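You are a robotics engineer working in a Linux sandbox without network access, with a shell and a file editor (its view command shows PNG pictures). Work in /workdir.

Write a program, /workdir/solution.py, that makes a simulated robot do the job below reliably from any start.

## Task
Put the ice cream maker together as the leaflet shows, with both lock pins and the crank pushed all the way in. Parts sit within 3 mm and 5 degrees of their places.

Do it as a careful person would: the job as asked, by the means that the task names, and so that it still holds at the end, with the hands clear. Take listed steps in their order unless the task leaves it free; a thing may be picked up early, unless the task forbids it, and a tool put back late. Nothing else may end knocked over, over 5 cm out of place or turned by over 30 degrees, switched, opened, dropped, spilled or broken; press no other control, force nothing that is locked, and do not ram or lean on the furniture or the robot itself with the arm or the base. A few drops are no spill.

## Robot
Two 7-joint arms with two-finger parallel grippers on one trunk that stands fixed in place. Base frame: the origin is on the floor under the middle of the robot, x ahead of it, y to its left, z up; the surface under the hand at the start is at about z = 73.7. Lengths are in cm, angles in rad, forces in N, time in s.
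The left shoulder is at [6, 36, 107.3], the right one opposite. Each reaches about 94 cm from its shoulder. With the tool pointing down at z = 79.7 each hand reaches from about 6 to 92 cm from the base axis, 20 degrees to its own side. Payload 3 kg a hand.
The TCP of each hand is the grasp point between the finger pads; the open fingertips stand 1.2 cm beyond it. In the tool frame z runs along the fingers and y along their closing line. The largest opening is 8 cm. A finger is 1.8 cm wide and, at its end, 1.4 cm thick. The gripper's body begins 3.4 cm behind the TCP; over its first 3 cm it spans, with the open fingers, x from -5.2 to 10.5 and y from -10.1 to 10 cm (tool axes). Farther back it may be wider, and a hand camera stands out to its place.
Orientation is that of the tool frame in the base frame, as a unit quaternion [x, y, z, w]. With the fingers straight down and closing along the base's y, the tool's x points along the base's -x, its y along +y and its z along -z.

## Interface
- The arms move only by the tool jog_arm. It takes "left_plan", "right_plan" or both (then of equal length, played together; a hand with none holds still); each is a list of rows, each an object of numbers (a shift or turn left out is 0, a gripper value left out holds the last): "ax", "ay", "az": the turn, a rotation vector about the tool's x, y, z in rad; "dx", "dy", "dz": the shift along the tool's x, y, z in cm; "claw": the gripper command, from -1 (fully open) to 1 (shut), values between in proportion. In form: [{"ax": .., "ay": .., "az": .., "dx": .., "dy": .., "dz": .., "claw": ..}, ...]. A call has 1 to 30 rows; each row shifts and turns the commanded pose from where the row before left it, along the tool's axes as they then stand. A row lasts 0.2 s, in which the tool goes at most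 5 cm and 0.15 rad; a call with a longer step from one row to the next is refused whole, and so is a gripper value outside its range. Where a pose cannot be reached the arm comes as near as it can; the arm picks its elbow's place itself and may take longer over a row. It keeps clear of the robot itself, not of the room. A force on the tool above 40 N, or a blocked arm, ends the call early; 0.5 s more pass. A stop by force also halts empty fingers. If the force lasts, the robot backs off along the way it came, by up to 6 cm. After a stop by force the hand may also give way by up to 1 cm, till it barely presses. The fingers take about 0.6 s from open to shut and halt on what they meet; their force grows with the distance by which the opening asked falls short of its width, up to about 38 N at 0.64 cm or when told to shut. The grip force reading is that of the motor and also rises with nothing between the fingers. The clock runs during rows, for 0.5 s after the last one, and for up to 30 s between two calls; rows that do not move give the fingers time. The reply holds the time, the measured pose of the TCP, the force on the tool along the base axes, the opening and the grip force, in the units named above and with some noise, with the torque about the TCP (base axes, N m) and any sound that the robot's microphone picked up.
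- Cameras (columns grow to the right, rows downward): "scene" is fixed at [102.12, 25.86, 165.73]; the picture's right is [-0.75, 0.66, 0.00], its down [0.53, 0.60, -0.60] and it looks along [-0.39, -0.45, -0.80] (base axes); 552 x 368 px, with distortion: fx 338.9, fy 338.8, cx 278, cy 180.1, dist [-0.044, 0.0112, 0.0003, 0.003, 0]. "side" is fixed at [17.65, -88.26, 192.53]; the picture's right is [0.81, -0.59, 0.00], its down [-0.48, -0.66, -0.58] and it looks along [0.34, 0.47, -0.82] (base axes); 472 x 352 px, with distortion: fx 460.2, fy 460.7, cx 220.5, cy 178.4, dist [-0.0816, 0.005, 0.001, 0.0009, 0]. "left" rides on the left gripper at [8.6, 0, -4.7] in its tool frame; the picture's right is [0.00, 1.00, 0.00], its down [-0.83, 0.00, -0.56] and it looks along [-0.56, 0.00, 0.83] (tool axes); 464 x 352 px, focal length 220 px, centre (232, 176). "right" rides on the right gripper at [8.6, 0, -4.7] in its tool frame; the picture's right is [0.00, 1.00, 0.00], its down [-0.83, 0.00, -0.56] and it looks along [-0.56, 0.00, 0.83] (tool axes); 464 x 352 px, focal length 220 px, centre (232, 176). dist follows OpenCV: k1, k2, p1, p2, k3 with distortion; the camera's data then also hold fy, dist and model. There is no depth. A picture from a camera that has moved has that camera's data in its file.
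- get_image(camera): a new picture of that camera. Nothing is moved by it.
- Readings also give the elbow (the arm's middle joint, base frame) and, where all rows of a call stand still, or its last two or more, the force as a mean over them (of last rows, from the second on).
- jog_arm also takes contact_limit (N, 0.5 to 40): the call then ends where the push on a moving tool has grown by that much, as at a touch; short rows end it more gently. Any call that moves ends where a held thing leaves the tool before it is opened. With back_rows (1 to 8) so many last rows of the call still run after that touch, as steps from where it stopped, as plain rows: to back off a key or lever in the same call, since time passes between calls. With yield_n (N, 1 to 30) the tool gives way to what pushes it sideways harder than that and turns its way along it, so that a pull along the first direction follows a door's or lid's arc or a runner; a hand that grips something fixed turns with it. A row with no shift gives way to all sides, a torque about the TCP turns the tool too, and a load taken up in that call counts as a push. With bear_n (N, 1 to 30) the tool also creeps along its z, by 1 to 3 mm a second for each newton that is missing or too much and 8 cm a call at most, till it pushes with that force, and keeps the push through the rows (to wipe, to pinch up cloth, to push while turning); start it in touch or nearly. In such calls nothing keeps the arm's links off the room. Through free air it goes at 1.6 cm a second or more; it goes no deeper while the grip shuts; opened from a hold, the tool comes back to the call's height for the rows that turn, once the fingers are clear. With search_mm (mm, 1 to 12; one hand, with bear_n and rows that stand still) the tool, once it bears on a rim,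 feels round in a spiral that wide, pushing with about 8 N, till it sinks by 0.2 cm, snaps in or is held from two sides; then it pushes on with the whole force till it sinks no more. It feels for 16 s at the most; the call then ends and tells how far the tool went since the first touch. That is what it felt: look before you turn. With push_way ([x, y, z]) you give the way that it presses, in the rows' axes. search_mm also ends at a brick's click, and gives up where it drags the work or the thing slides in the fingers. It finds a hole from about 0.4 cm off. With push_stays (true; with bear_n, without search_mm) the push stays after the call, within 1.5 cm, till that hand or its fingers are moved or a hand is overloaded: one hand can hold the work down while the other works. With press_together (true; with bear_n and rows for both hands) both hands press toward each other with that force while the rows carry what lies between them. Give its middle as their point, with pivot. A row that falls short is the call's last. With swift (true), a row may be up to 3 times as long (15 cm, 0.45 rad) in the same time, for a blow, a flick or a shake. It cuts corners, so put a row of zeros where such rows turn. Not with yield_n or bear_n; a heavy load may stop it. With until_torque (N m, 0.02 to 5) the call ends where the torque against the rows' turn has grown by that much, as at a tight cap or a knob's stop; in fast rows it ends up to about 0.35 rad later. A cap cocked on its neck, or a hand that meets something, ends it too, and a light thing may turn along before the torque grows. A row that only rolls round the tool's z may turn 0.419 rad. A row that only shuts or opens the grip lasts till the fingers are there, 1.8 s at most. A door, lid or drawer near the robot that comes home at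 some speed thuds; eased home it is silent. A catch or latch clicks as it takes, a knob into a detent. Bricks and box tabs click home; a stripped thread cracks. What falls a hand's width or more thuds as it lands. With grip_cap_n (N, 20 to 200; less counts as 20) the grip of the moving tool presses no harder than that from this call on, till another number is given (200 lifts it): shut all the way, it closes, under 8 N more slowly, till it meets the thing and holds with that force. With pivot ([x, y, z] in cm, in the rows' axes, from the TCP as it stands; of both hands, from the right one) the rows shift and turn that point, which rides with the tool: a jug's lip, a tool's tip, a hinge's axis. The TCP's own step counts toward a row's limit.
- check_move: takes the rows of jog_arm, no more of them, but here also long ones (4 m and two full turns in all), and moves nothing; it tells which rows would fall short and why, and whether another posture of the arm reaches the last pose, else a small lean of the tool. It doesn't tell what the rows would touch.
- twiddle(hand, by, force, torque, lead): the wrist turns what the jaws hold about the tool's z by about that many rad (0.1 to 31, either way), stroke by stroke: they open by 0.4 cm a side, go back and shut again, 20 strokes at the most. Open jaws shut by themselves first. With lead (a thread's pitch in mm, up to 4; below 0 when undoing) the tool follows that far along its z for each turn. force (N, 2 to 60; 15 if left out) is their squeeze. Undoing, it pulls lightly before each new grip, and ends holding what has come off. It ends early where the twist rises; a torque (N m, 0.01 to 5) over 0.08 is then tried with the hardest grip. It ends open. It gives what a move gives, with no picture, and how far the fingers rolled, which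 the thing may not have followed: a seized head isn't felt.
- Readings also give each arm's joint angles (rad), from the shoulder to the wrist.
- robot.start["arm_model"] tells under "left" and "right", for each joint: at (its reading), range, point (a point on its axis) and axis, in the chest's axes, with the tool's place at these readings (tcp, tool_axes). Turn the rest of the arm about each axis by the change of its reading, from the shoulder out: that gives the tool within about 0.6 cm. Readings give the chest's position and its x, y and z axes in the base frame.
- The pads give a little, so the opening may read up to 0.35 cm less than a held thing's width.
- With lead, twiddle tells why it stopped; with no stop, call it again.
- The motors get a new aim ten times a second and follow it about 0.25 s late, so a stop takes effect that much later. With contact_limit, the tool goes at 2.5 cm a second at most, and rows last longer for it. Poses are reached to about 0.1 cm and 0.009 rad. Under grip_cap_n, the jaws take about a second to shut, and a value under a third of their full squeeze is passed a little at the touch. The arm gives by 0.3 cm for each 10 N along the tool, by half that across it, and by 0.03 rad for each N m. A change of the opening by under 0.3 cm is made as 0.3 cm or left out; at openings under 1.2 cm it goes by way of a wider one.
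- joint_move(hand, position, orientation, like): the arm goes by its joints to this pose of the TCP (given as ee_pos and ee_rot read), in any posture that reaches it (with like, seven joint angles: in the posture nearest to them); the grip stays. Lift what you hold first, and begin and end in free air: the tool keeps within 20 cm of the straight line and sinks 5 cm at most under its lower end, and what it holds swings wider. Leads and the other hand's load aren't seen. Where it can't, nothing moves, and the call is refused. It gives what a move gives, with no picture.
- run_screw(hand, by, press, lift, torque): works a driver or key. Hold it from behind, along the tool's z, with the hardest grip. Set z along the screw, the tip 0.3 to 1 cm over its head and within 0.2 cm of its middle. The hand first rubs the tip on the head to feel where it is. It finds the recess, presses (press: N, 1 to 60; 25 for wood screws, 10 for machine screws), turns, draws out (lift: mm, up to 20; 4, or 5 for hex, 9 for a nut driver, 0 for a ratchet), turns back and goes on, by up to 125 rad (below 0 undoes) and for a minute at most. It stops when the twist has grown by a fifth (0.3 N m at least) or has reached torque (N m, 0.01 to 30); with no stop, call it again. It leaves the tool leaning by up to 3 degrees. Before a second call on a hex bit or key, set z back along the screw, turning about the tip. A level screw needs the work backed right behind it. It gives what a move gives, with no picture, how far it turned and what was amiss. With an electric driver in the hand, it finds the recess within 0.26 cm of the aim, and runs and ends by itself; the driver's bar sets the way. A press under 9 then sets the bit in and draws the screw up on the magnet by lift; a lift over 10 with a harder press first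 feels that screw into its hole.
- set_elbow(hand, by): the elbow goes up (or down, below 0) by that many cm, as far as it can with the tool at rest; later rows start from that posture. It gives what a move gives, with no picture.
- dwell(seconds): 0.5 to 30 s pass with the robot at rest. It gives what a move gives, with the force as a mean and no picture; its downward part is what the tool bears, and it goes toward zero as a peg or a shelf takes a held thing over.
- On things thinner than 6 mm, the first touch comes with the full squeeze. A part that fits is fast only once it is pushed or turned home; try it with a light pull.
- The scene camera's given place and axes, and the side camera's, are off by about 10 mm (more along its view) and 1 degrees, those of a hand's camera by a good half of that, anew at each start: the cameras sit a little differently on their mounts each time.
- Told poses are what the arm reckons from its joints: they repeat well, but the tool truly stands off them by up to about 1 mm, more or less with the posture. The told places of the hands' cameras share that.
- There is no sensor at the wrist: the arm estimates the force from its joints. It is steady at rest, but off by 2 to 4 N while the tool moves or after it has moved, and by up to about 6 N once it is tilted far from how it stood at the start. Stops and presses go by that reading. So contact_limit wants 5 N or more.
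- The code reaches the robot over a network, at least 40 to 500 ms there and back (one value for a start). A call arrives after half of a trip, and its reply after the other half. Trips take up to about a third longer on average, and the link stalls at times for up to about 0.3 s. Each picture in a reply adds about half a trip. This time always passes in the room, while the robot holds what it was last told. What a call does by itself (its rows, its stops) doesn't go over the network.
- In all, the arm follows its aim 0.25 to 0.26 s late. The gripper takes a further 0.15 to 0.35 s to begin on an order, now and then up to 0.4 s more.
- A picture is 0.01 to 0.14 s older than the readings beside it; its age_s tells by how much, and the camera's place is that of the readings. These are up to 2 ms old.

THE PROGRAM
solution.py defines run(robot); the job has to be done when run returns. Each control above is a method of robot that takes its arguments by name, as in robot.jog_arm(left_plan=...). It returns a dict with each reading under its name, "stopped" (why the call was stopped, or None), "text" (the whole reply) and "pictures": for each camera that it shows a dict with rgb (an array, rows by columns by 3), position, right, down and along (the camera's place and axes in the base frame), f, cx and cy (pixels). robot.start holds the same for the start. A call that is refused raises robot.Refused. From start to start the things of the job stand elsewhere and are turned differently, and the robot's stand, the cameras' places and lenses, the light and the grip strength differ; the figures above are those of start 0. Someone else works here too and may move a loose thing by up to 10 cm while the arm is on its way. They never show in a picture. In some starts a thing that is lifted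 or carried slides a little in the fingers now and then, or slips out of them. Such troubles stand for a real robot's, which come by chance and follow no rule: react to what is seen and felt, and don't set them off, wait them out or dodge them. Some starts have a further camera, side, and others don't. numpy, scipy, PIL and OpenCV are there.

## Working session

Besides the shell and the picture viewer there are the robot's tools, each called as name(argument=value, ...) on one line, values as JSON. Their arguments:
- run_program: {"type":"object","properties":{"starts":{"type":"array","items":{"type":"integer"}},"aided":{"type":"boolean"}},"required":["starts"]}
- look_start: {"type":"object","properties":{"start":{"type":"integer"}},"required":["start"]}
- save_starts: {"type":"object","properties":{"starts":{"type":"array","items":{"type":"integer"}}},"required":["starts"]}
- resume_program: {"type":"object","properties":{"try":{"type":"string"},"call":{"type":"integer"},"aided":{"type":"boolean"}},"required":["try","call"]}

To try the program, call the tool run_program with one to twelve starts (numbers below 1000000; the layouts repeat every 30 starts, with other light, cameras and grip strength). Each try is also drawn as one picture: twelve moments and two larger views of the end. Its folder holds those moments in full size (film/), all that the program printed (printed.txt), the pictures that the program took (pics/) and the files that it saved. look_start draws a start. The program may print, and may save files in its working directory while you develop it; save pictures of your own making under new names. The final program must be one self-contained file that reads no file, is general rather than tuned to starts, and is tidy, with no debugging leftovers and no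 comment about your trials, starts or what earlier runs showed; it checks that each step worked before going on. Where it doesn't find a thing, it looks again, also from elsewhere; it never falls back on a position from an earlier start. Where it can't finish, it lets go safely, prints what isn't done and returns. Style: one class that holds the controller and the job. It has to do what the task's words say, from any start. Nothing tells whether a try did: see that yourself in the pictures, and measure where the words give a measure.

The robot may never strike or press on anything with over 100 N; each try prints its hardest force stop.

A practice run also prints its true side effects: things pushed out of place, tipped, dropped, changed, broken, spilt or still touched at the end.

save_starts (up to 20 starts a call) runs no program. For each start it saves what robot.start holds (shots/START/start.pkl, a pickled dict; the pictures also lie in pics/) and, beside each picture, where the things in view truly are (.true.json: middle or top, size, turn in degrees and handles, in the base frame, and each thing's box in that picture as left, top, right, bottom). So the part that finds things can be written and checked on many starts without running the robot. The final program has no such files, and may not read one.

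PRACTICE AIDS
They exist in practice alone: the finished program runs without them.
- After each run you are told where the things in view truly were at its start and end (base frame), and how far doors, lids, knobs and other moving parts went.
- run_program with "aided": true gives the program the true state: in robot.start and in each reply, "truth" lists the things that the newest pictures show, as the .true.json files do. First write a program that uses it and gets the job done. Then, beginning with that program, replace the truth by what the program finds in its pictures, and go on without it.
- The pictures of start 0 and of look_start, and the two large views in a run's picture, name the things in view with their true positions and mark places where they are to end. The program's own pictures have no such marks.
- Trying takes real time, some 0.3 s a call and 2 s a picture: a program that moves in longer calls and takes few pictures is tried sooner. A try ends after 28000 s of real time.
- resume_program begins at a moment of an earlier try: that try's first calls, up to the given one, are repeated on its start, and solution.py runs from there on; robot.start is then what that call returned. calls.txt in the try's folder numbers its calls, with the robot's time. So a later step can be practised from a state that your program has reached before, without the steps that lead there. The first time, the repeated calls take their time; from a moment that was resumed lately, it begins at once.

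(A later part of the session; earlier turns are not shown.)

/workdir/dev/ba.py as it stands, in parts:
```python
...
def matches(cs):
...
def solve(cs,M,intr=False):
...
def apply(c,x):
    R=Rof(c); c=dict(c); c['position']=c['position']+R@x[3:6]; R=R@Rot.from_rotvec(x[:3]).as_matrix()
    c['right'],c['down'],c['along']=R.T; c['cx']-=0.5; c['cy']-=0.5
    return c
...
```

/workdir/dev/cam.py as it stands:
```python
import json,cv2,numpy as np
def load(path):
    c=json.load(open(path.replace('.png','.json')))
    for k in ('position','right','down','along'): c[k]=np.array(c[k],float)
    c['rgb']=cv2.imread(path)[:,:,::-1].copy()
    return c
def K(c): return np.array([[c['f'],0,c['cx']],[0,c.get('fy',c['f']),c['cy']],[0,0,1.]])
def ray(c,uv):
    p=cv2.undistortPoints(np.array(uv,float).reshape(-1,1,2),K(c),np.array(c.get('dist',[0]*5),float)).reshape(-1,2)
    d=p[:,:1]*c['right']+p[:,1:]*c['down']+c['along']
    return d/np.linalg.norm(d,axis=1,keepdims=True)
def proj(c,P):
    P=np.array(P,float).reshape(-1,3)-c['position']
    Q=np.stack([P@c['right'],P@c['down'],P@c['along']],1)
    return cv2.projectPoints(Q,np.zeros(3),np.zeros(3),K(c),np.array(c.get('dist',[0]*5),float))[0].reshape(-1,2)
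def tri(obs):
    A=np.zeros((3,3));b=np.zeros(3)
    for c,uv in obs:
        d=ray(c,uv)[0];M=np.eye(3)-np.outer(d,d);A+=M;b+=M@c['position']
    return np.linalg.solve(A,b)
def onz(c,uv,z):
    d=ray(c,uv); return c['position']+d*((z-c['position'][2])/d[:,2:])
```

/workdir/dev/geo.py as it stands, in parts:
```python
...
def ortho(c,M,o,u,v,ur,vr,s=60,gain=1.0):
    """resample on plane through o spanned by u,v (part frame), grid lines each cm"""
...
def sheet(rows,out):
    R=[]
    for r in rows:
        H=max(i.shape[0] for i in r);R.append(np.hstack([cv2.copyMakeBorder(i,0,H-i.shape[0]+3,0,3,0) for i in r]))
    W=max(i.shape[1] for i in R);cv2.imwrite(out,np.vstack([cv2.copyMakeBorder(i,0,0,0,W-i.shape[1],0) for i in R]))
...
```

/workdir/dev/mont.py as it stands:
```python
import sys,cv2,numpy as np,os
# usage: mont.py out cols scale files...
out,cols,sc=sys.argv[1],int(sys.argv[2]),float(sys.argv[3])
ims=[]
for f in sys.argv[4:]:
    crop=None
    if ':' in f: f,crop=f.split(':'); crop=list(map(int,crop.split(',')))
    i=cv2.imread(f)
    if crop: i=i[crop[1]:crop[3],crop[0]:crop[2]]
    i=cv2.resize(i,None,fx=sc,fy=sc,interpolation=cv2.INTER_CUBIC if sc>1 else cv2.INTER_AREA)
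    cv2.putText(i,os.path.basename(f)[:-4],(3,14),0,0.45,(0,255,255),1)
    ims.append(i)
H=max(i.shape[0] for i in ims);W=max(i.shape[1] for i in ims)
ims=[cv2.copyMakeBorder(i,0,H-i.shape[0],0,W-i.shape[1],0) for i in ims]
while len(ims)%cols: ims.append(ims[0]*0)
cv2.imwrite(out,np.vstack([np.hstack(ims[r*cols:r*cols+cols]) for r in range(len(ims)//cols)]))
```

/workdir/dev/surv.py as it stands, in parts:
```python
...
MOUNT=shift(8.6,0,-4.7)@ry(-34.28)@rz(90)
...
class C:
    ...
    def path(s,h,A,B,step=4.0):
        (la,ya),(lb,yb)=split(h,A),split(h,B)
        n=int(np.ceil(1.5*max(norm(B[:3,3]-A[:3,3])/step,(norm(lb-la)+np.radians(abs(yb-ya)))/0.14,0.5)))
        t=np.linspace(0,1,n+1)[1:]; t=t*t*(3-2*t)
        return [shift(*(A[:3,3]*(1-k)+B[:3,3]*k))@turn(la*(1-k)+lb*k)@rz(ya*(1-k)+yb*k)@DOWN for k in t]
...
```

View /workdir/tmp/a.png

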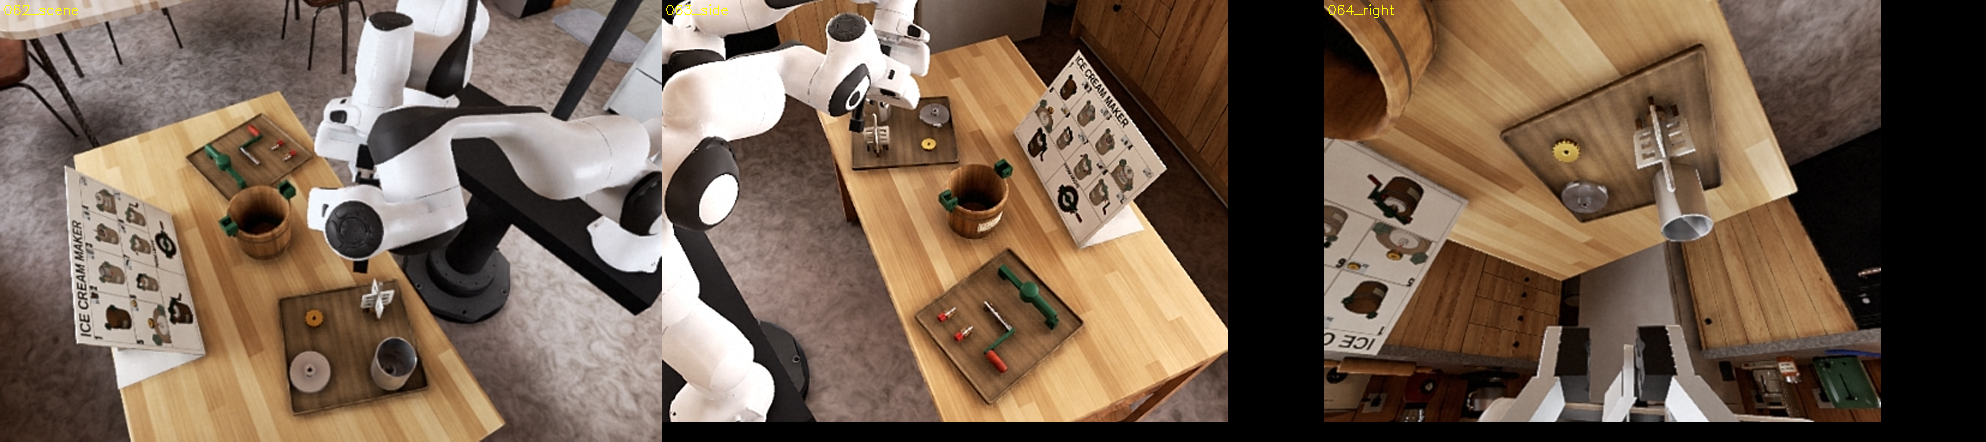

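View /workdir/tmp/b.png

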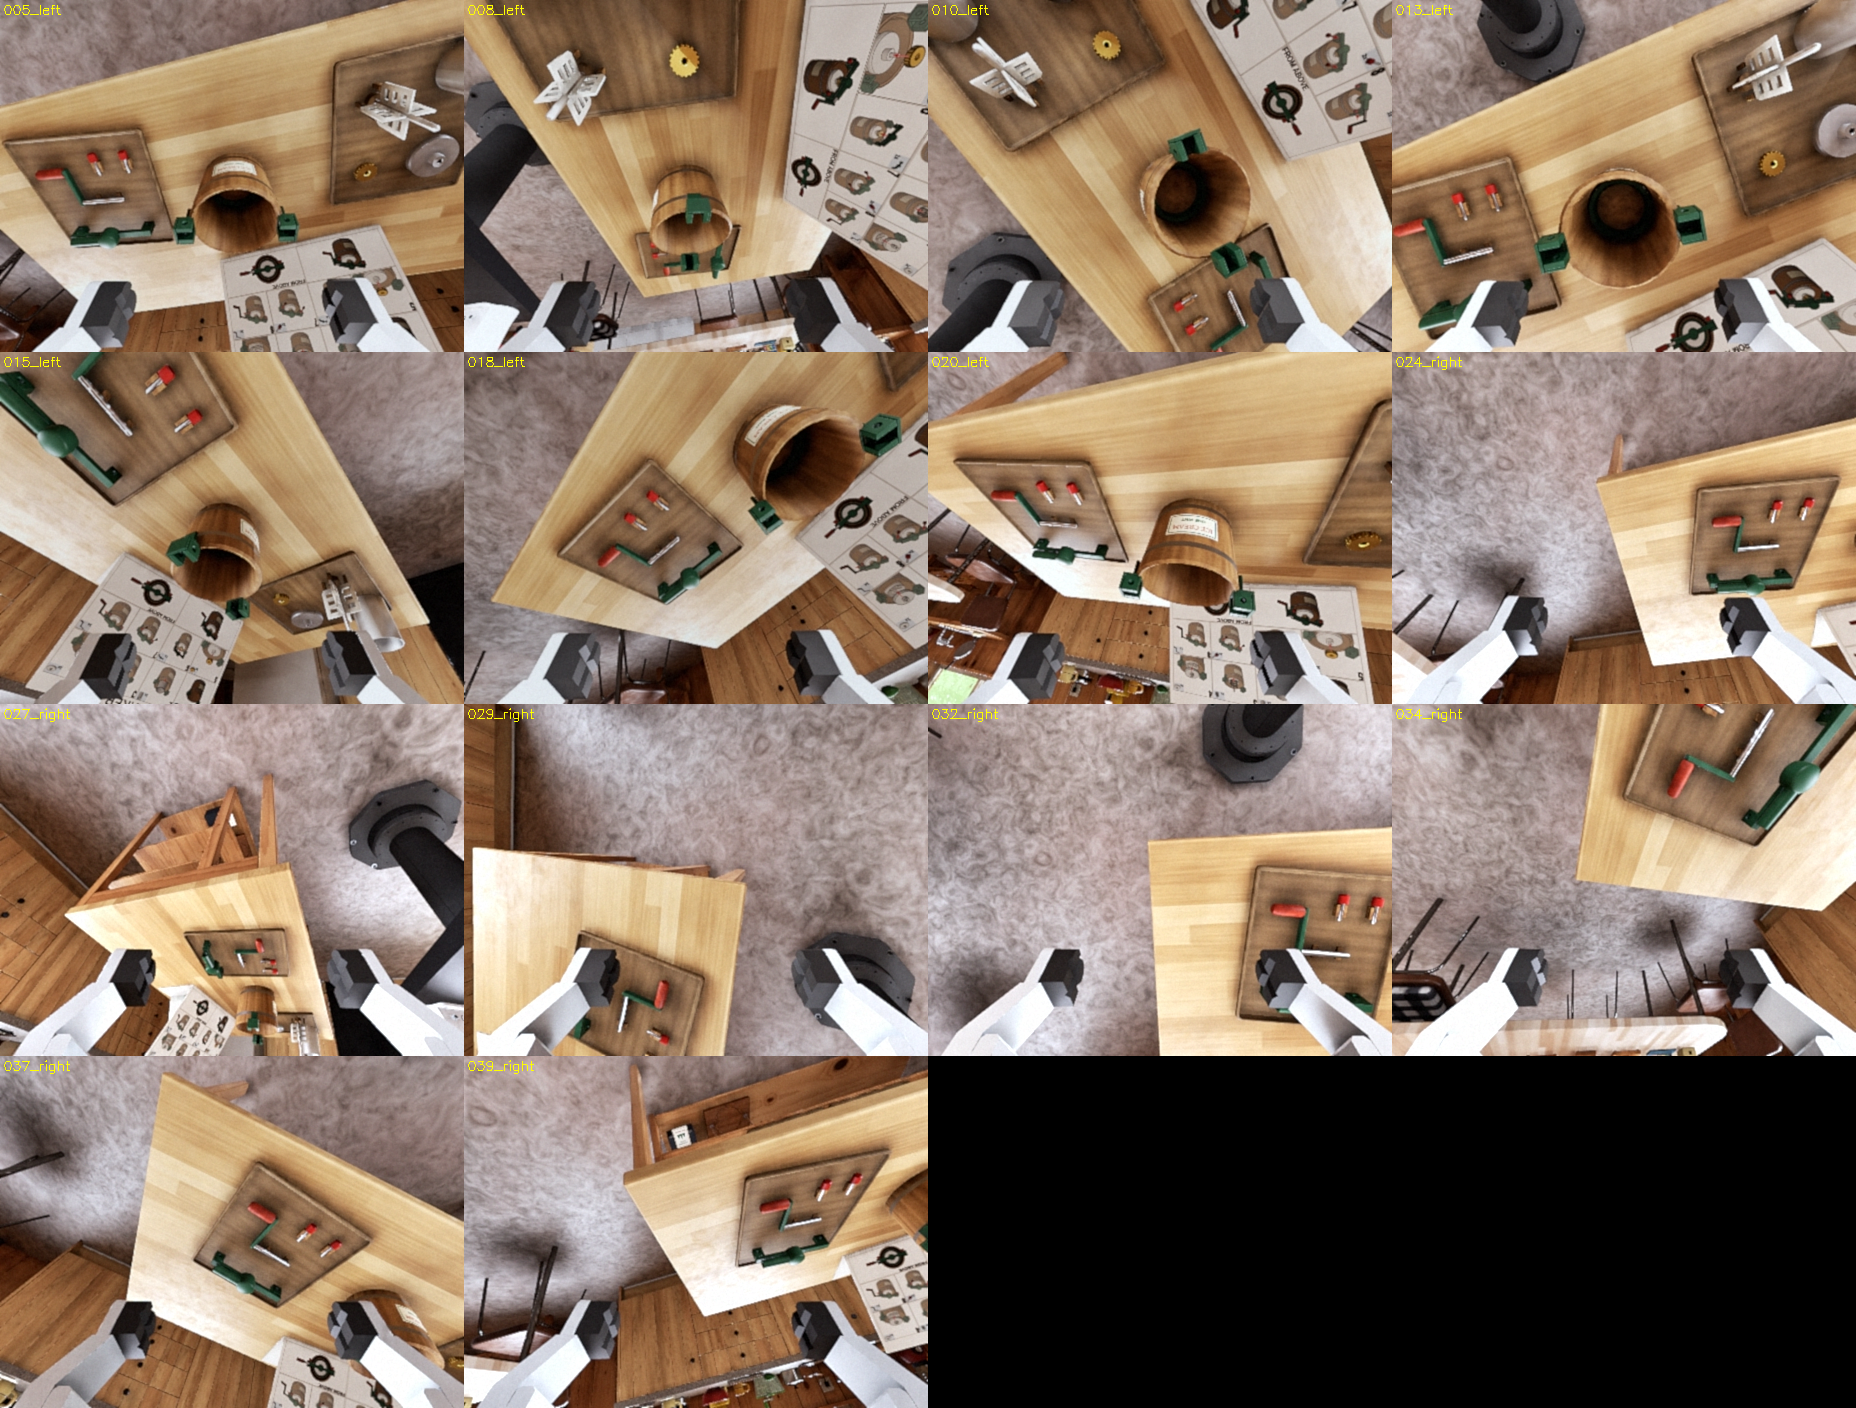

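```bash
cd /workdir && cat > tmp/c.py <<'E'
import sys; sys.path.insert(0,'dev')
from ba import *
for s in (0,121,122,125,134,138,140,147):
    for h in('left','right'):
        fs=[f for f in sorted(glob.glob(f'runs/011_start{s}/pics/*{h}.png')) if '/000_' not in f][:7]
        cs=[load(f) for f in fs]
        print(s,h,end=' '); M=matches(cs); x=solve(cs,M); np.save(f'tmp/cal_011_start{s}_{h}.npy',x)
E
python3 tmp/c.py; python3 dev/mont.py tmp/a.png 2 3.0 runs/011_start125/pics/029_right.png:70,230,400,352 runs/011_start125/pics/010_left.png:70,230,400,352 runs/007_start29/pics/034_left.png:70,230,400,352 runs/007_start29/pics/067_left.png:70,230,400,352 runs/010_start29/pics/162_left.png:70,230,400,352 runs/010_start29/pics/201_right.png:70,230,400,352 runs/006_start0/pics/039_right.png:70,230,400,352 runs/006_start0/pics/022_right.png:70,230,400,352
```

```text
0 left 3009 2923 med 0.139 rot deg [0.314 0.194 0.529] t [ 0.113 -0.032  0.731] sd [0.007 0.006 0.008] [0.012 0.014 0.024]
0 right 772 654 med 0.174 rot deg [ 0.27  -0.113  0.65 ] t [-0.319 -0.602  0.084] sd [0.012 0.016 0.024] [0.016 0.015 0.034]
121 left 1129 1045 med 0.125 rot deg [ 0.535 -0.458  0.02 ] t [ 0.163  0.198 -0.503] sd [0.006 0.008 0.01 ] [0.01  0.009 0.023]
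121 right 4368 4268 med 0.112 rot deg [-0.155 -0.654  0.282] t [-0.2   -0.315  0.437] sd [0.006 0.004 0.005] [0.008 0.011 0.013]
122 left 1835 1772 med 0.133 rot deg [ 0.742  0.366 -0.145] t [0.497 0.299 0.09 ] sd [0.009 0.006 0.008] [0.011 0.017 0.029]
122 right 1107 923 med 0.217 rot deg [ 0.571  0.251 -0.21 ] t [-0.291  0.536  0.116] sd [0.014 0.021 0.026] [0.019 0.015 0.033]
125 left 900 689 med 0.181 rot deg [-0.287  0.744  0.338] t [ 0.018 -0.917  0.603] sd [0.017 0.024 0.023] [0.02  0.017 0.03 ]
125 right 2111 2023 med 0.152 rot deg [ 0.159 -0.443 -0.089] t [-0.36   0.355 -0.272] sd [0.008 0.007 0.01 ] [0.013 0.016 0.032]
134 left 1881 1761 med 0.115 rot deg [ 0.452  0.184 -0.17 ] t [-0.16   0.382  1.058] sd [0.006 0.007 0.008] [0.013 0.011 0.025]
134 right 1333 1170 med 0.127 rot deg [-0.502  0.018 -0.333] t [-0.046  0.7   -0.567] sd [0.005 0.007 0.01 ] [0.008 0.007 0.024]
138 left 804 680 med 0.18 rot deg [-0.457  0.133 -0.449] t [-0.444  0.26   1.189] sd [0.01  0.017 0.025] [0.016 0.013 0.036]
138 right 1790 1697 med 0.152 rot deg [-0.236  0.075 -0.396] t [-0.302  0.046  0.25 ] sd [0.01  0.008 0.011] [0.014 0.018 0.029]
140 left 893 795 med 0.152 rot deg [-0.115 -0.037  0.225] t [ 0.294  0.555 -0.287] sd [0.008 0.012 0.016] [0.014 0.014 0.03 ]
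140 right 2719 2636 med 0.153 rot deg [0.121 0.159 0.201] t [0.201 0.147 0.83 ] sd [0.01  0.008 0.009] [0.015 0.02  0.027]
147 left 1799 1726 med 0.107 rot deg [-0.118 -0.159 -0.207] t [ 0.195  0.773 -0.189] sd [0.007 0.006 0.007] [0.012 0.013 0.02 ]
147 right 1026 869 med 0.21 rot deg [-0.675 -0.33   0.317] t [ 0.959 -0.023  0.743] sd [0.013 0.019 0.024] [0.017 0.014 0.037]
```

View /workdir/tmp/a.png

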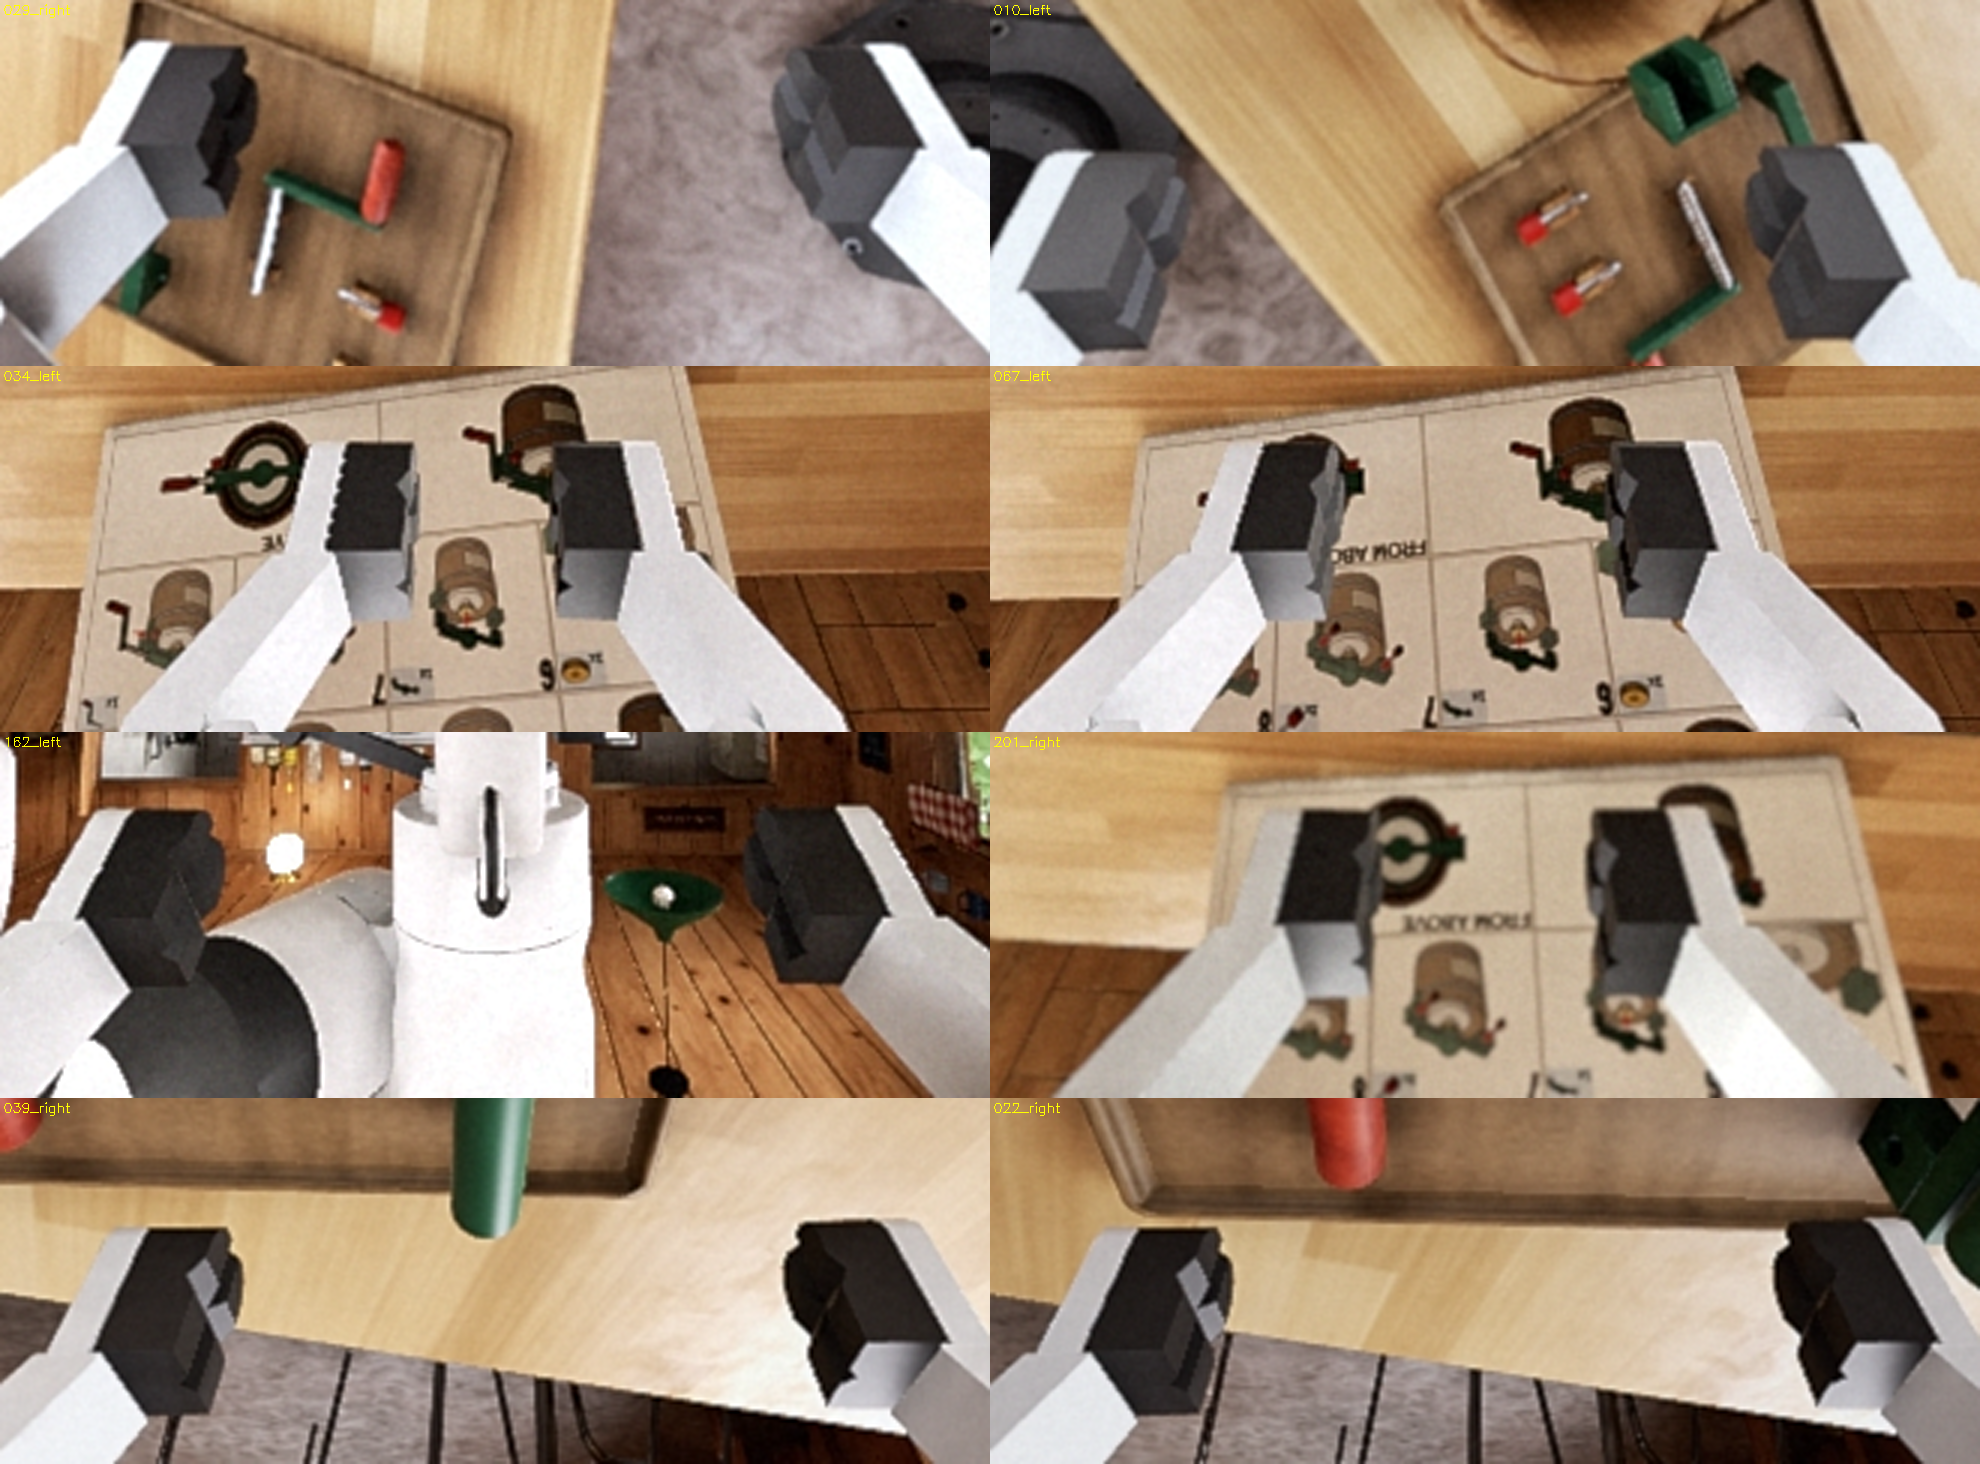

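```bash
cd /workdir && cat > tmp/c.py <<'E'
import sys; sys.path.insert(0,'dev')
from geo import *
from surv import MOUNT
np.set_printoptions(suppress=True,precision=3)
ims=[];raw=[]
for s in (0,121,122,125,134,138,140,147):
    for h in('left','right'):
        fs=[f for f in sorted(glob.glob(f'runs/011_start{s}/pics/*{h}.png')) if '/000_' not in f][:7]
        cs=[load(f) for f in fs]; c=dict(cs[0]); c['rgb']=np.mean([c['rgb'] for c in cs],0).astype('u1')
        c['position']=MOUNT[:3,3]; c['right'],c['down'],c['along']=MOUNT[:3,:3].T
        c=apply(c,np.load(f'tmp/cal_011_start{s}_{h}.npy'))
        ims.append(ortho(c,np.eye(4),[0.875,0,0],Y,Z,(-6.5,6.5),(-2,2),s=50))
        U,V=np.meshgrid(np.arange(-6.5,6.5,.02),np.arange(2,-2,-.02))
        uv=proj(c,np.stack([U*0+.875,U,V],-1)).reshape(*U.shape,2).astype('f4')
        g=cv2.remap(c['rgb'][:,:,1].astype('f4'),uv[...,0],uv[...,1],cv2.INTER_CUBIC); g=cv2.GaussianBlur(g,(0,0),1.5)
        py=np.abs(np.gradient(g[55:115].mean(0))); yl=U[0,60+py[60:110].argmax()]; yr=U[0,540+py[540:590].argmax()]
        zl=V[20+np.abs(np.gradient(g[:,90:110].mean(1)))[20:65].argmax(),0]; zr=V[20+np.abs(np.gradient(g[:,540:560].mean(1)))[20:65].argmax(),0]
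        print(s,h,np.array([(yl+yr)/2,(yr-yl)/2,zl,zr]))
sheet([ims[i:i+2] for i in range(0,8,2)],'tmp/a.png')
E
python3 tmp/c.py
```

```text
0 left [-0.05  4.87  1.02  1.  ]
0 right [0.01 4.93 0.9  0.9 ]
121 left [0.01 4.95 0.94 0.94]
121 right [0.01 4.89 1.   1.  ]
122 left [0.03 4.93 1.02 1.  ]
122 right [0.04 4.96 0.86 0.86]
125 left [-0.    4.9   1.04  1.04]
125 right [0.02 4.88 0.88 0.9 ]
134 left [-0.03  4.93  1.02  0.98]
134 right [-0.02  4.94  0.86  0.86]
138 left [-0.03  4.79  1.08  1.06]
138 right [-0.01  4.93  0.92  0.94]
140 left [0.01 4.91 0.98 0.96]
140 right [-0.03  4.97  0.88  0.9 ]
147 left [0.06 4.84 0.96 0.96]
147 right [0.01 4.91 0.86 0.86]
```

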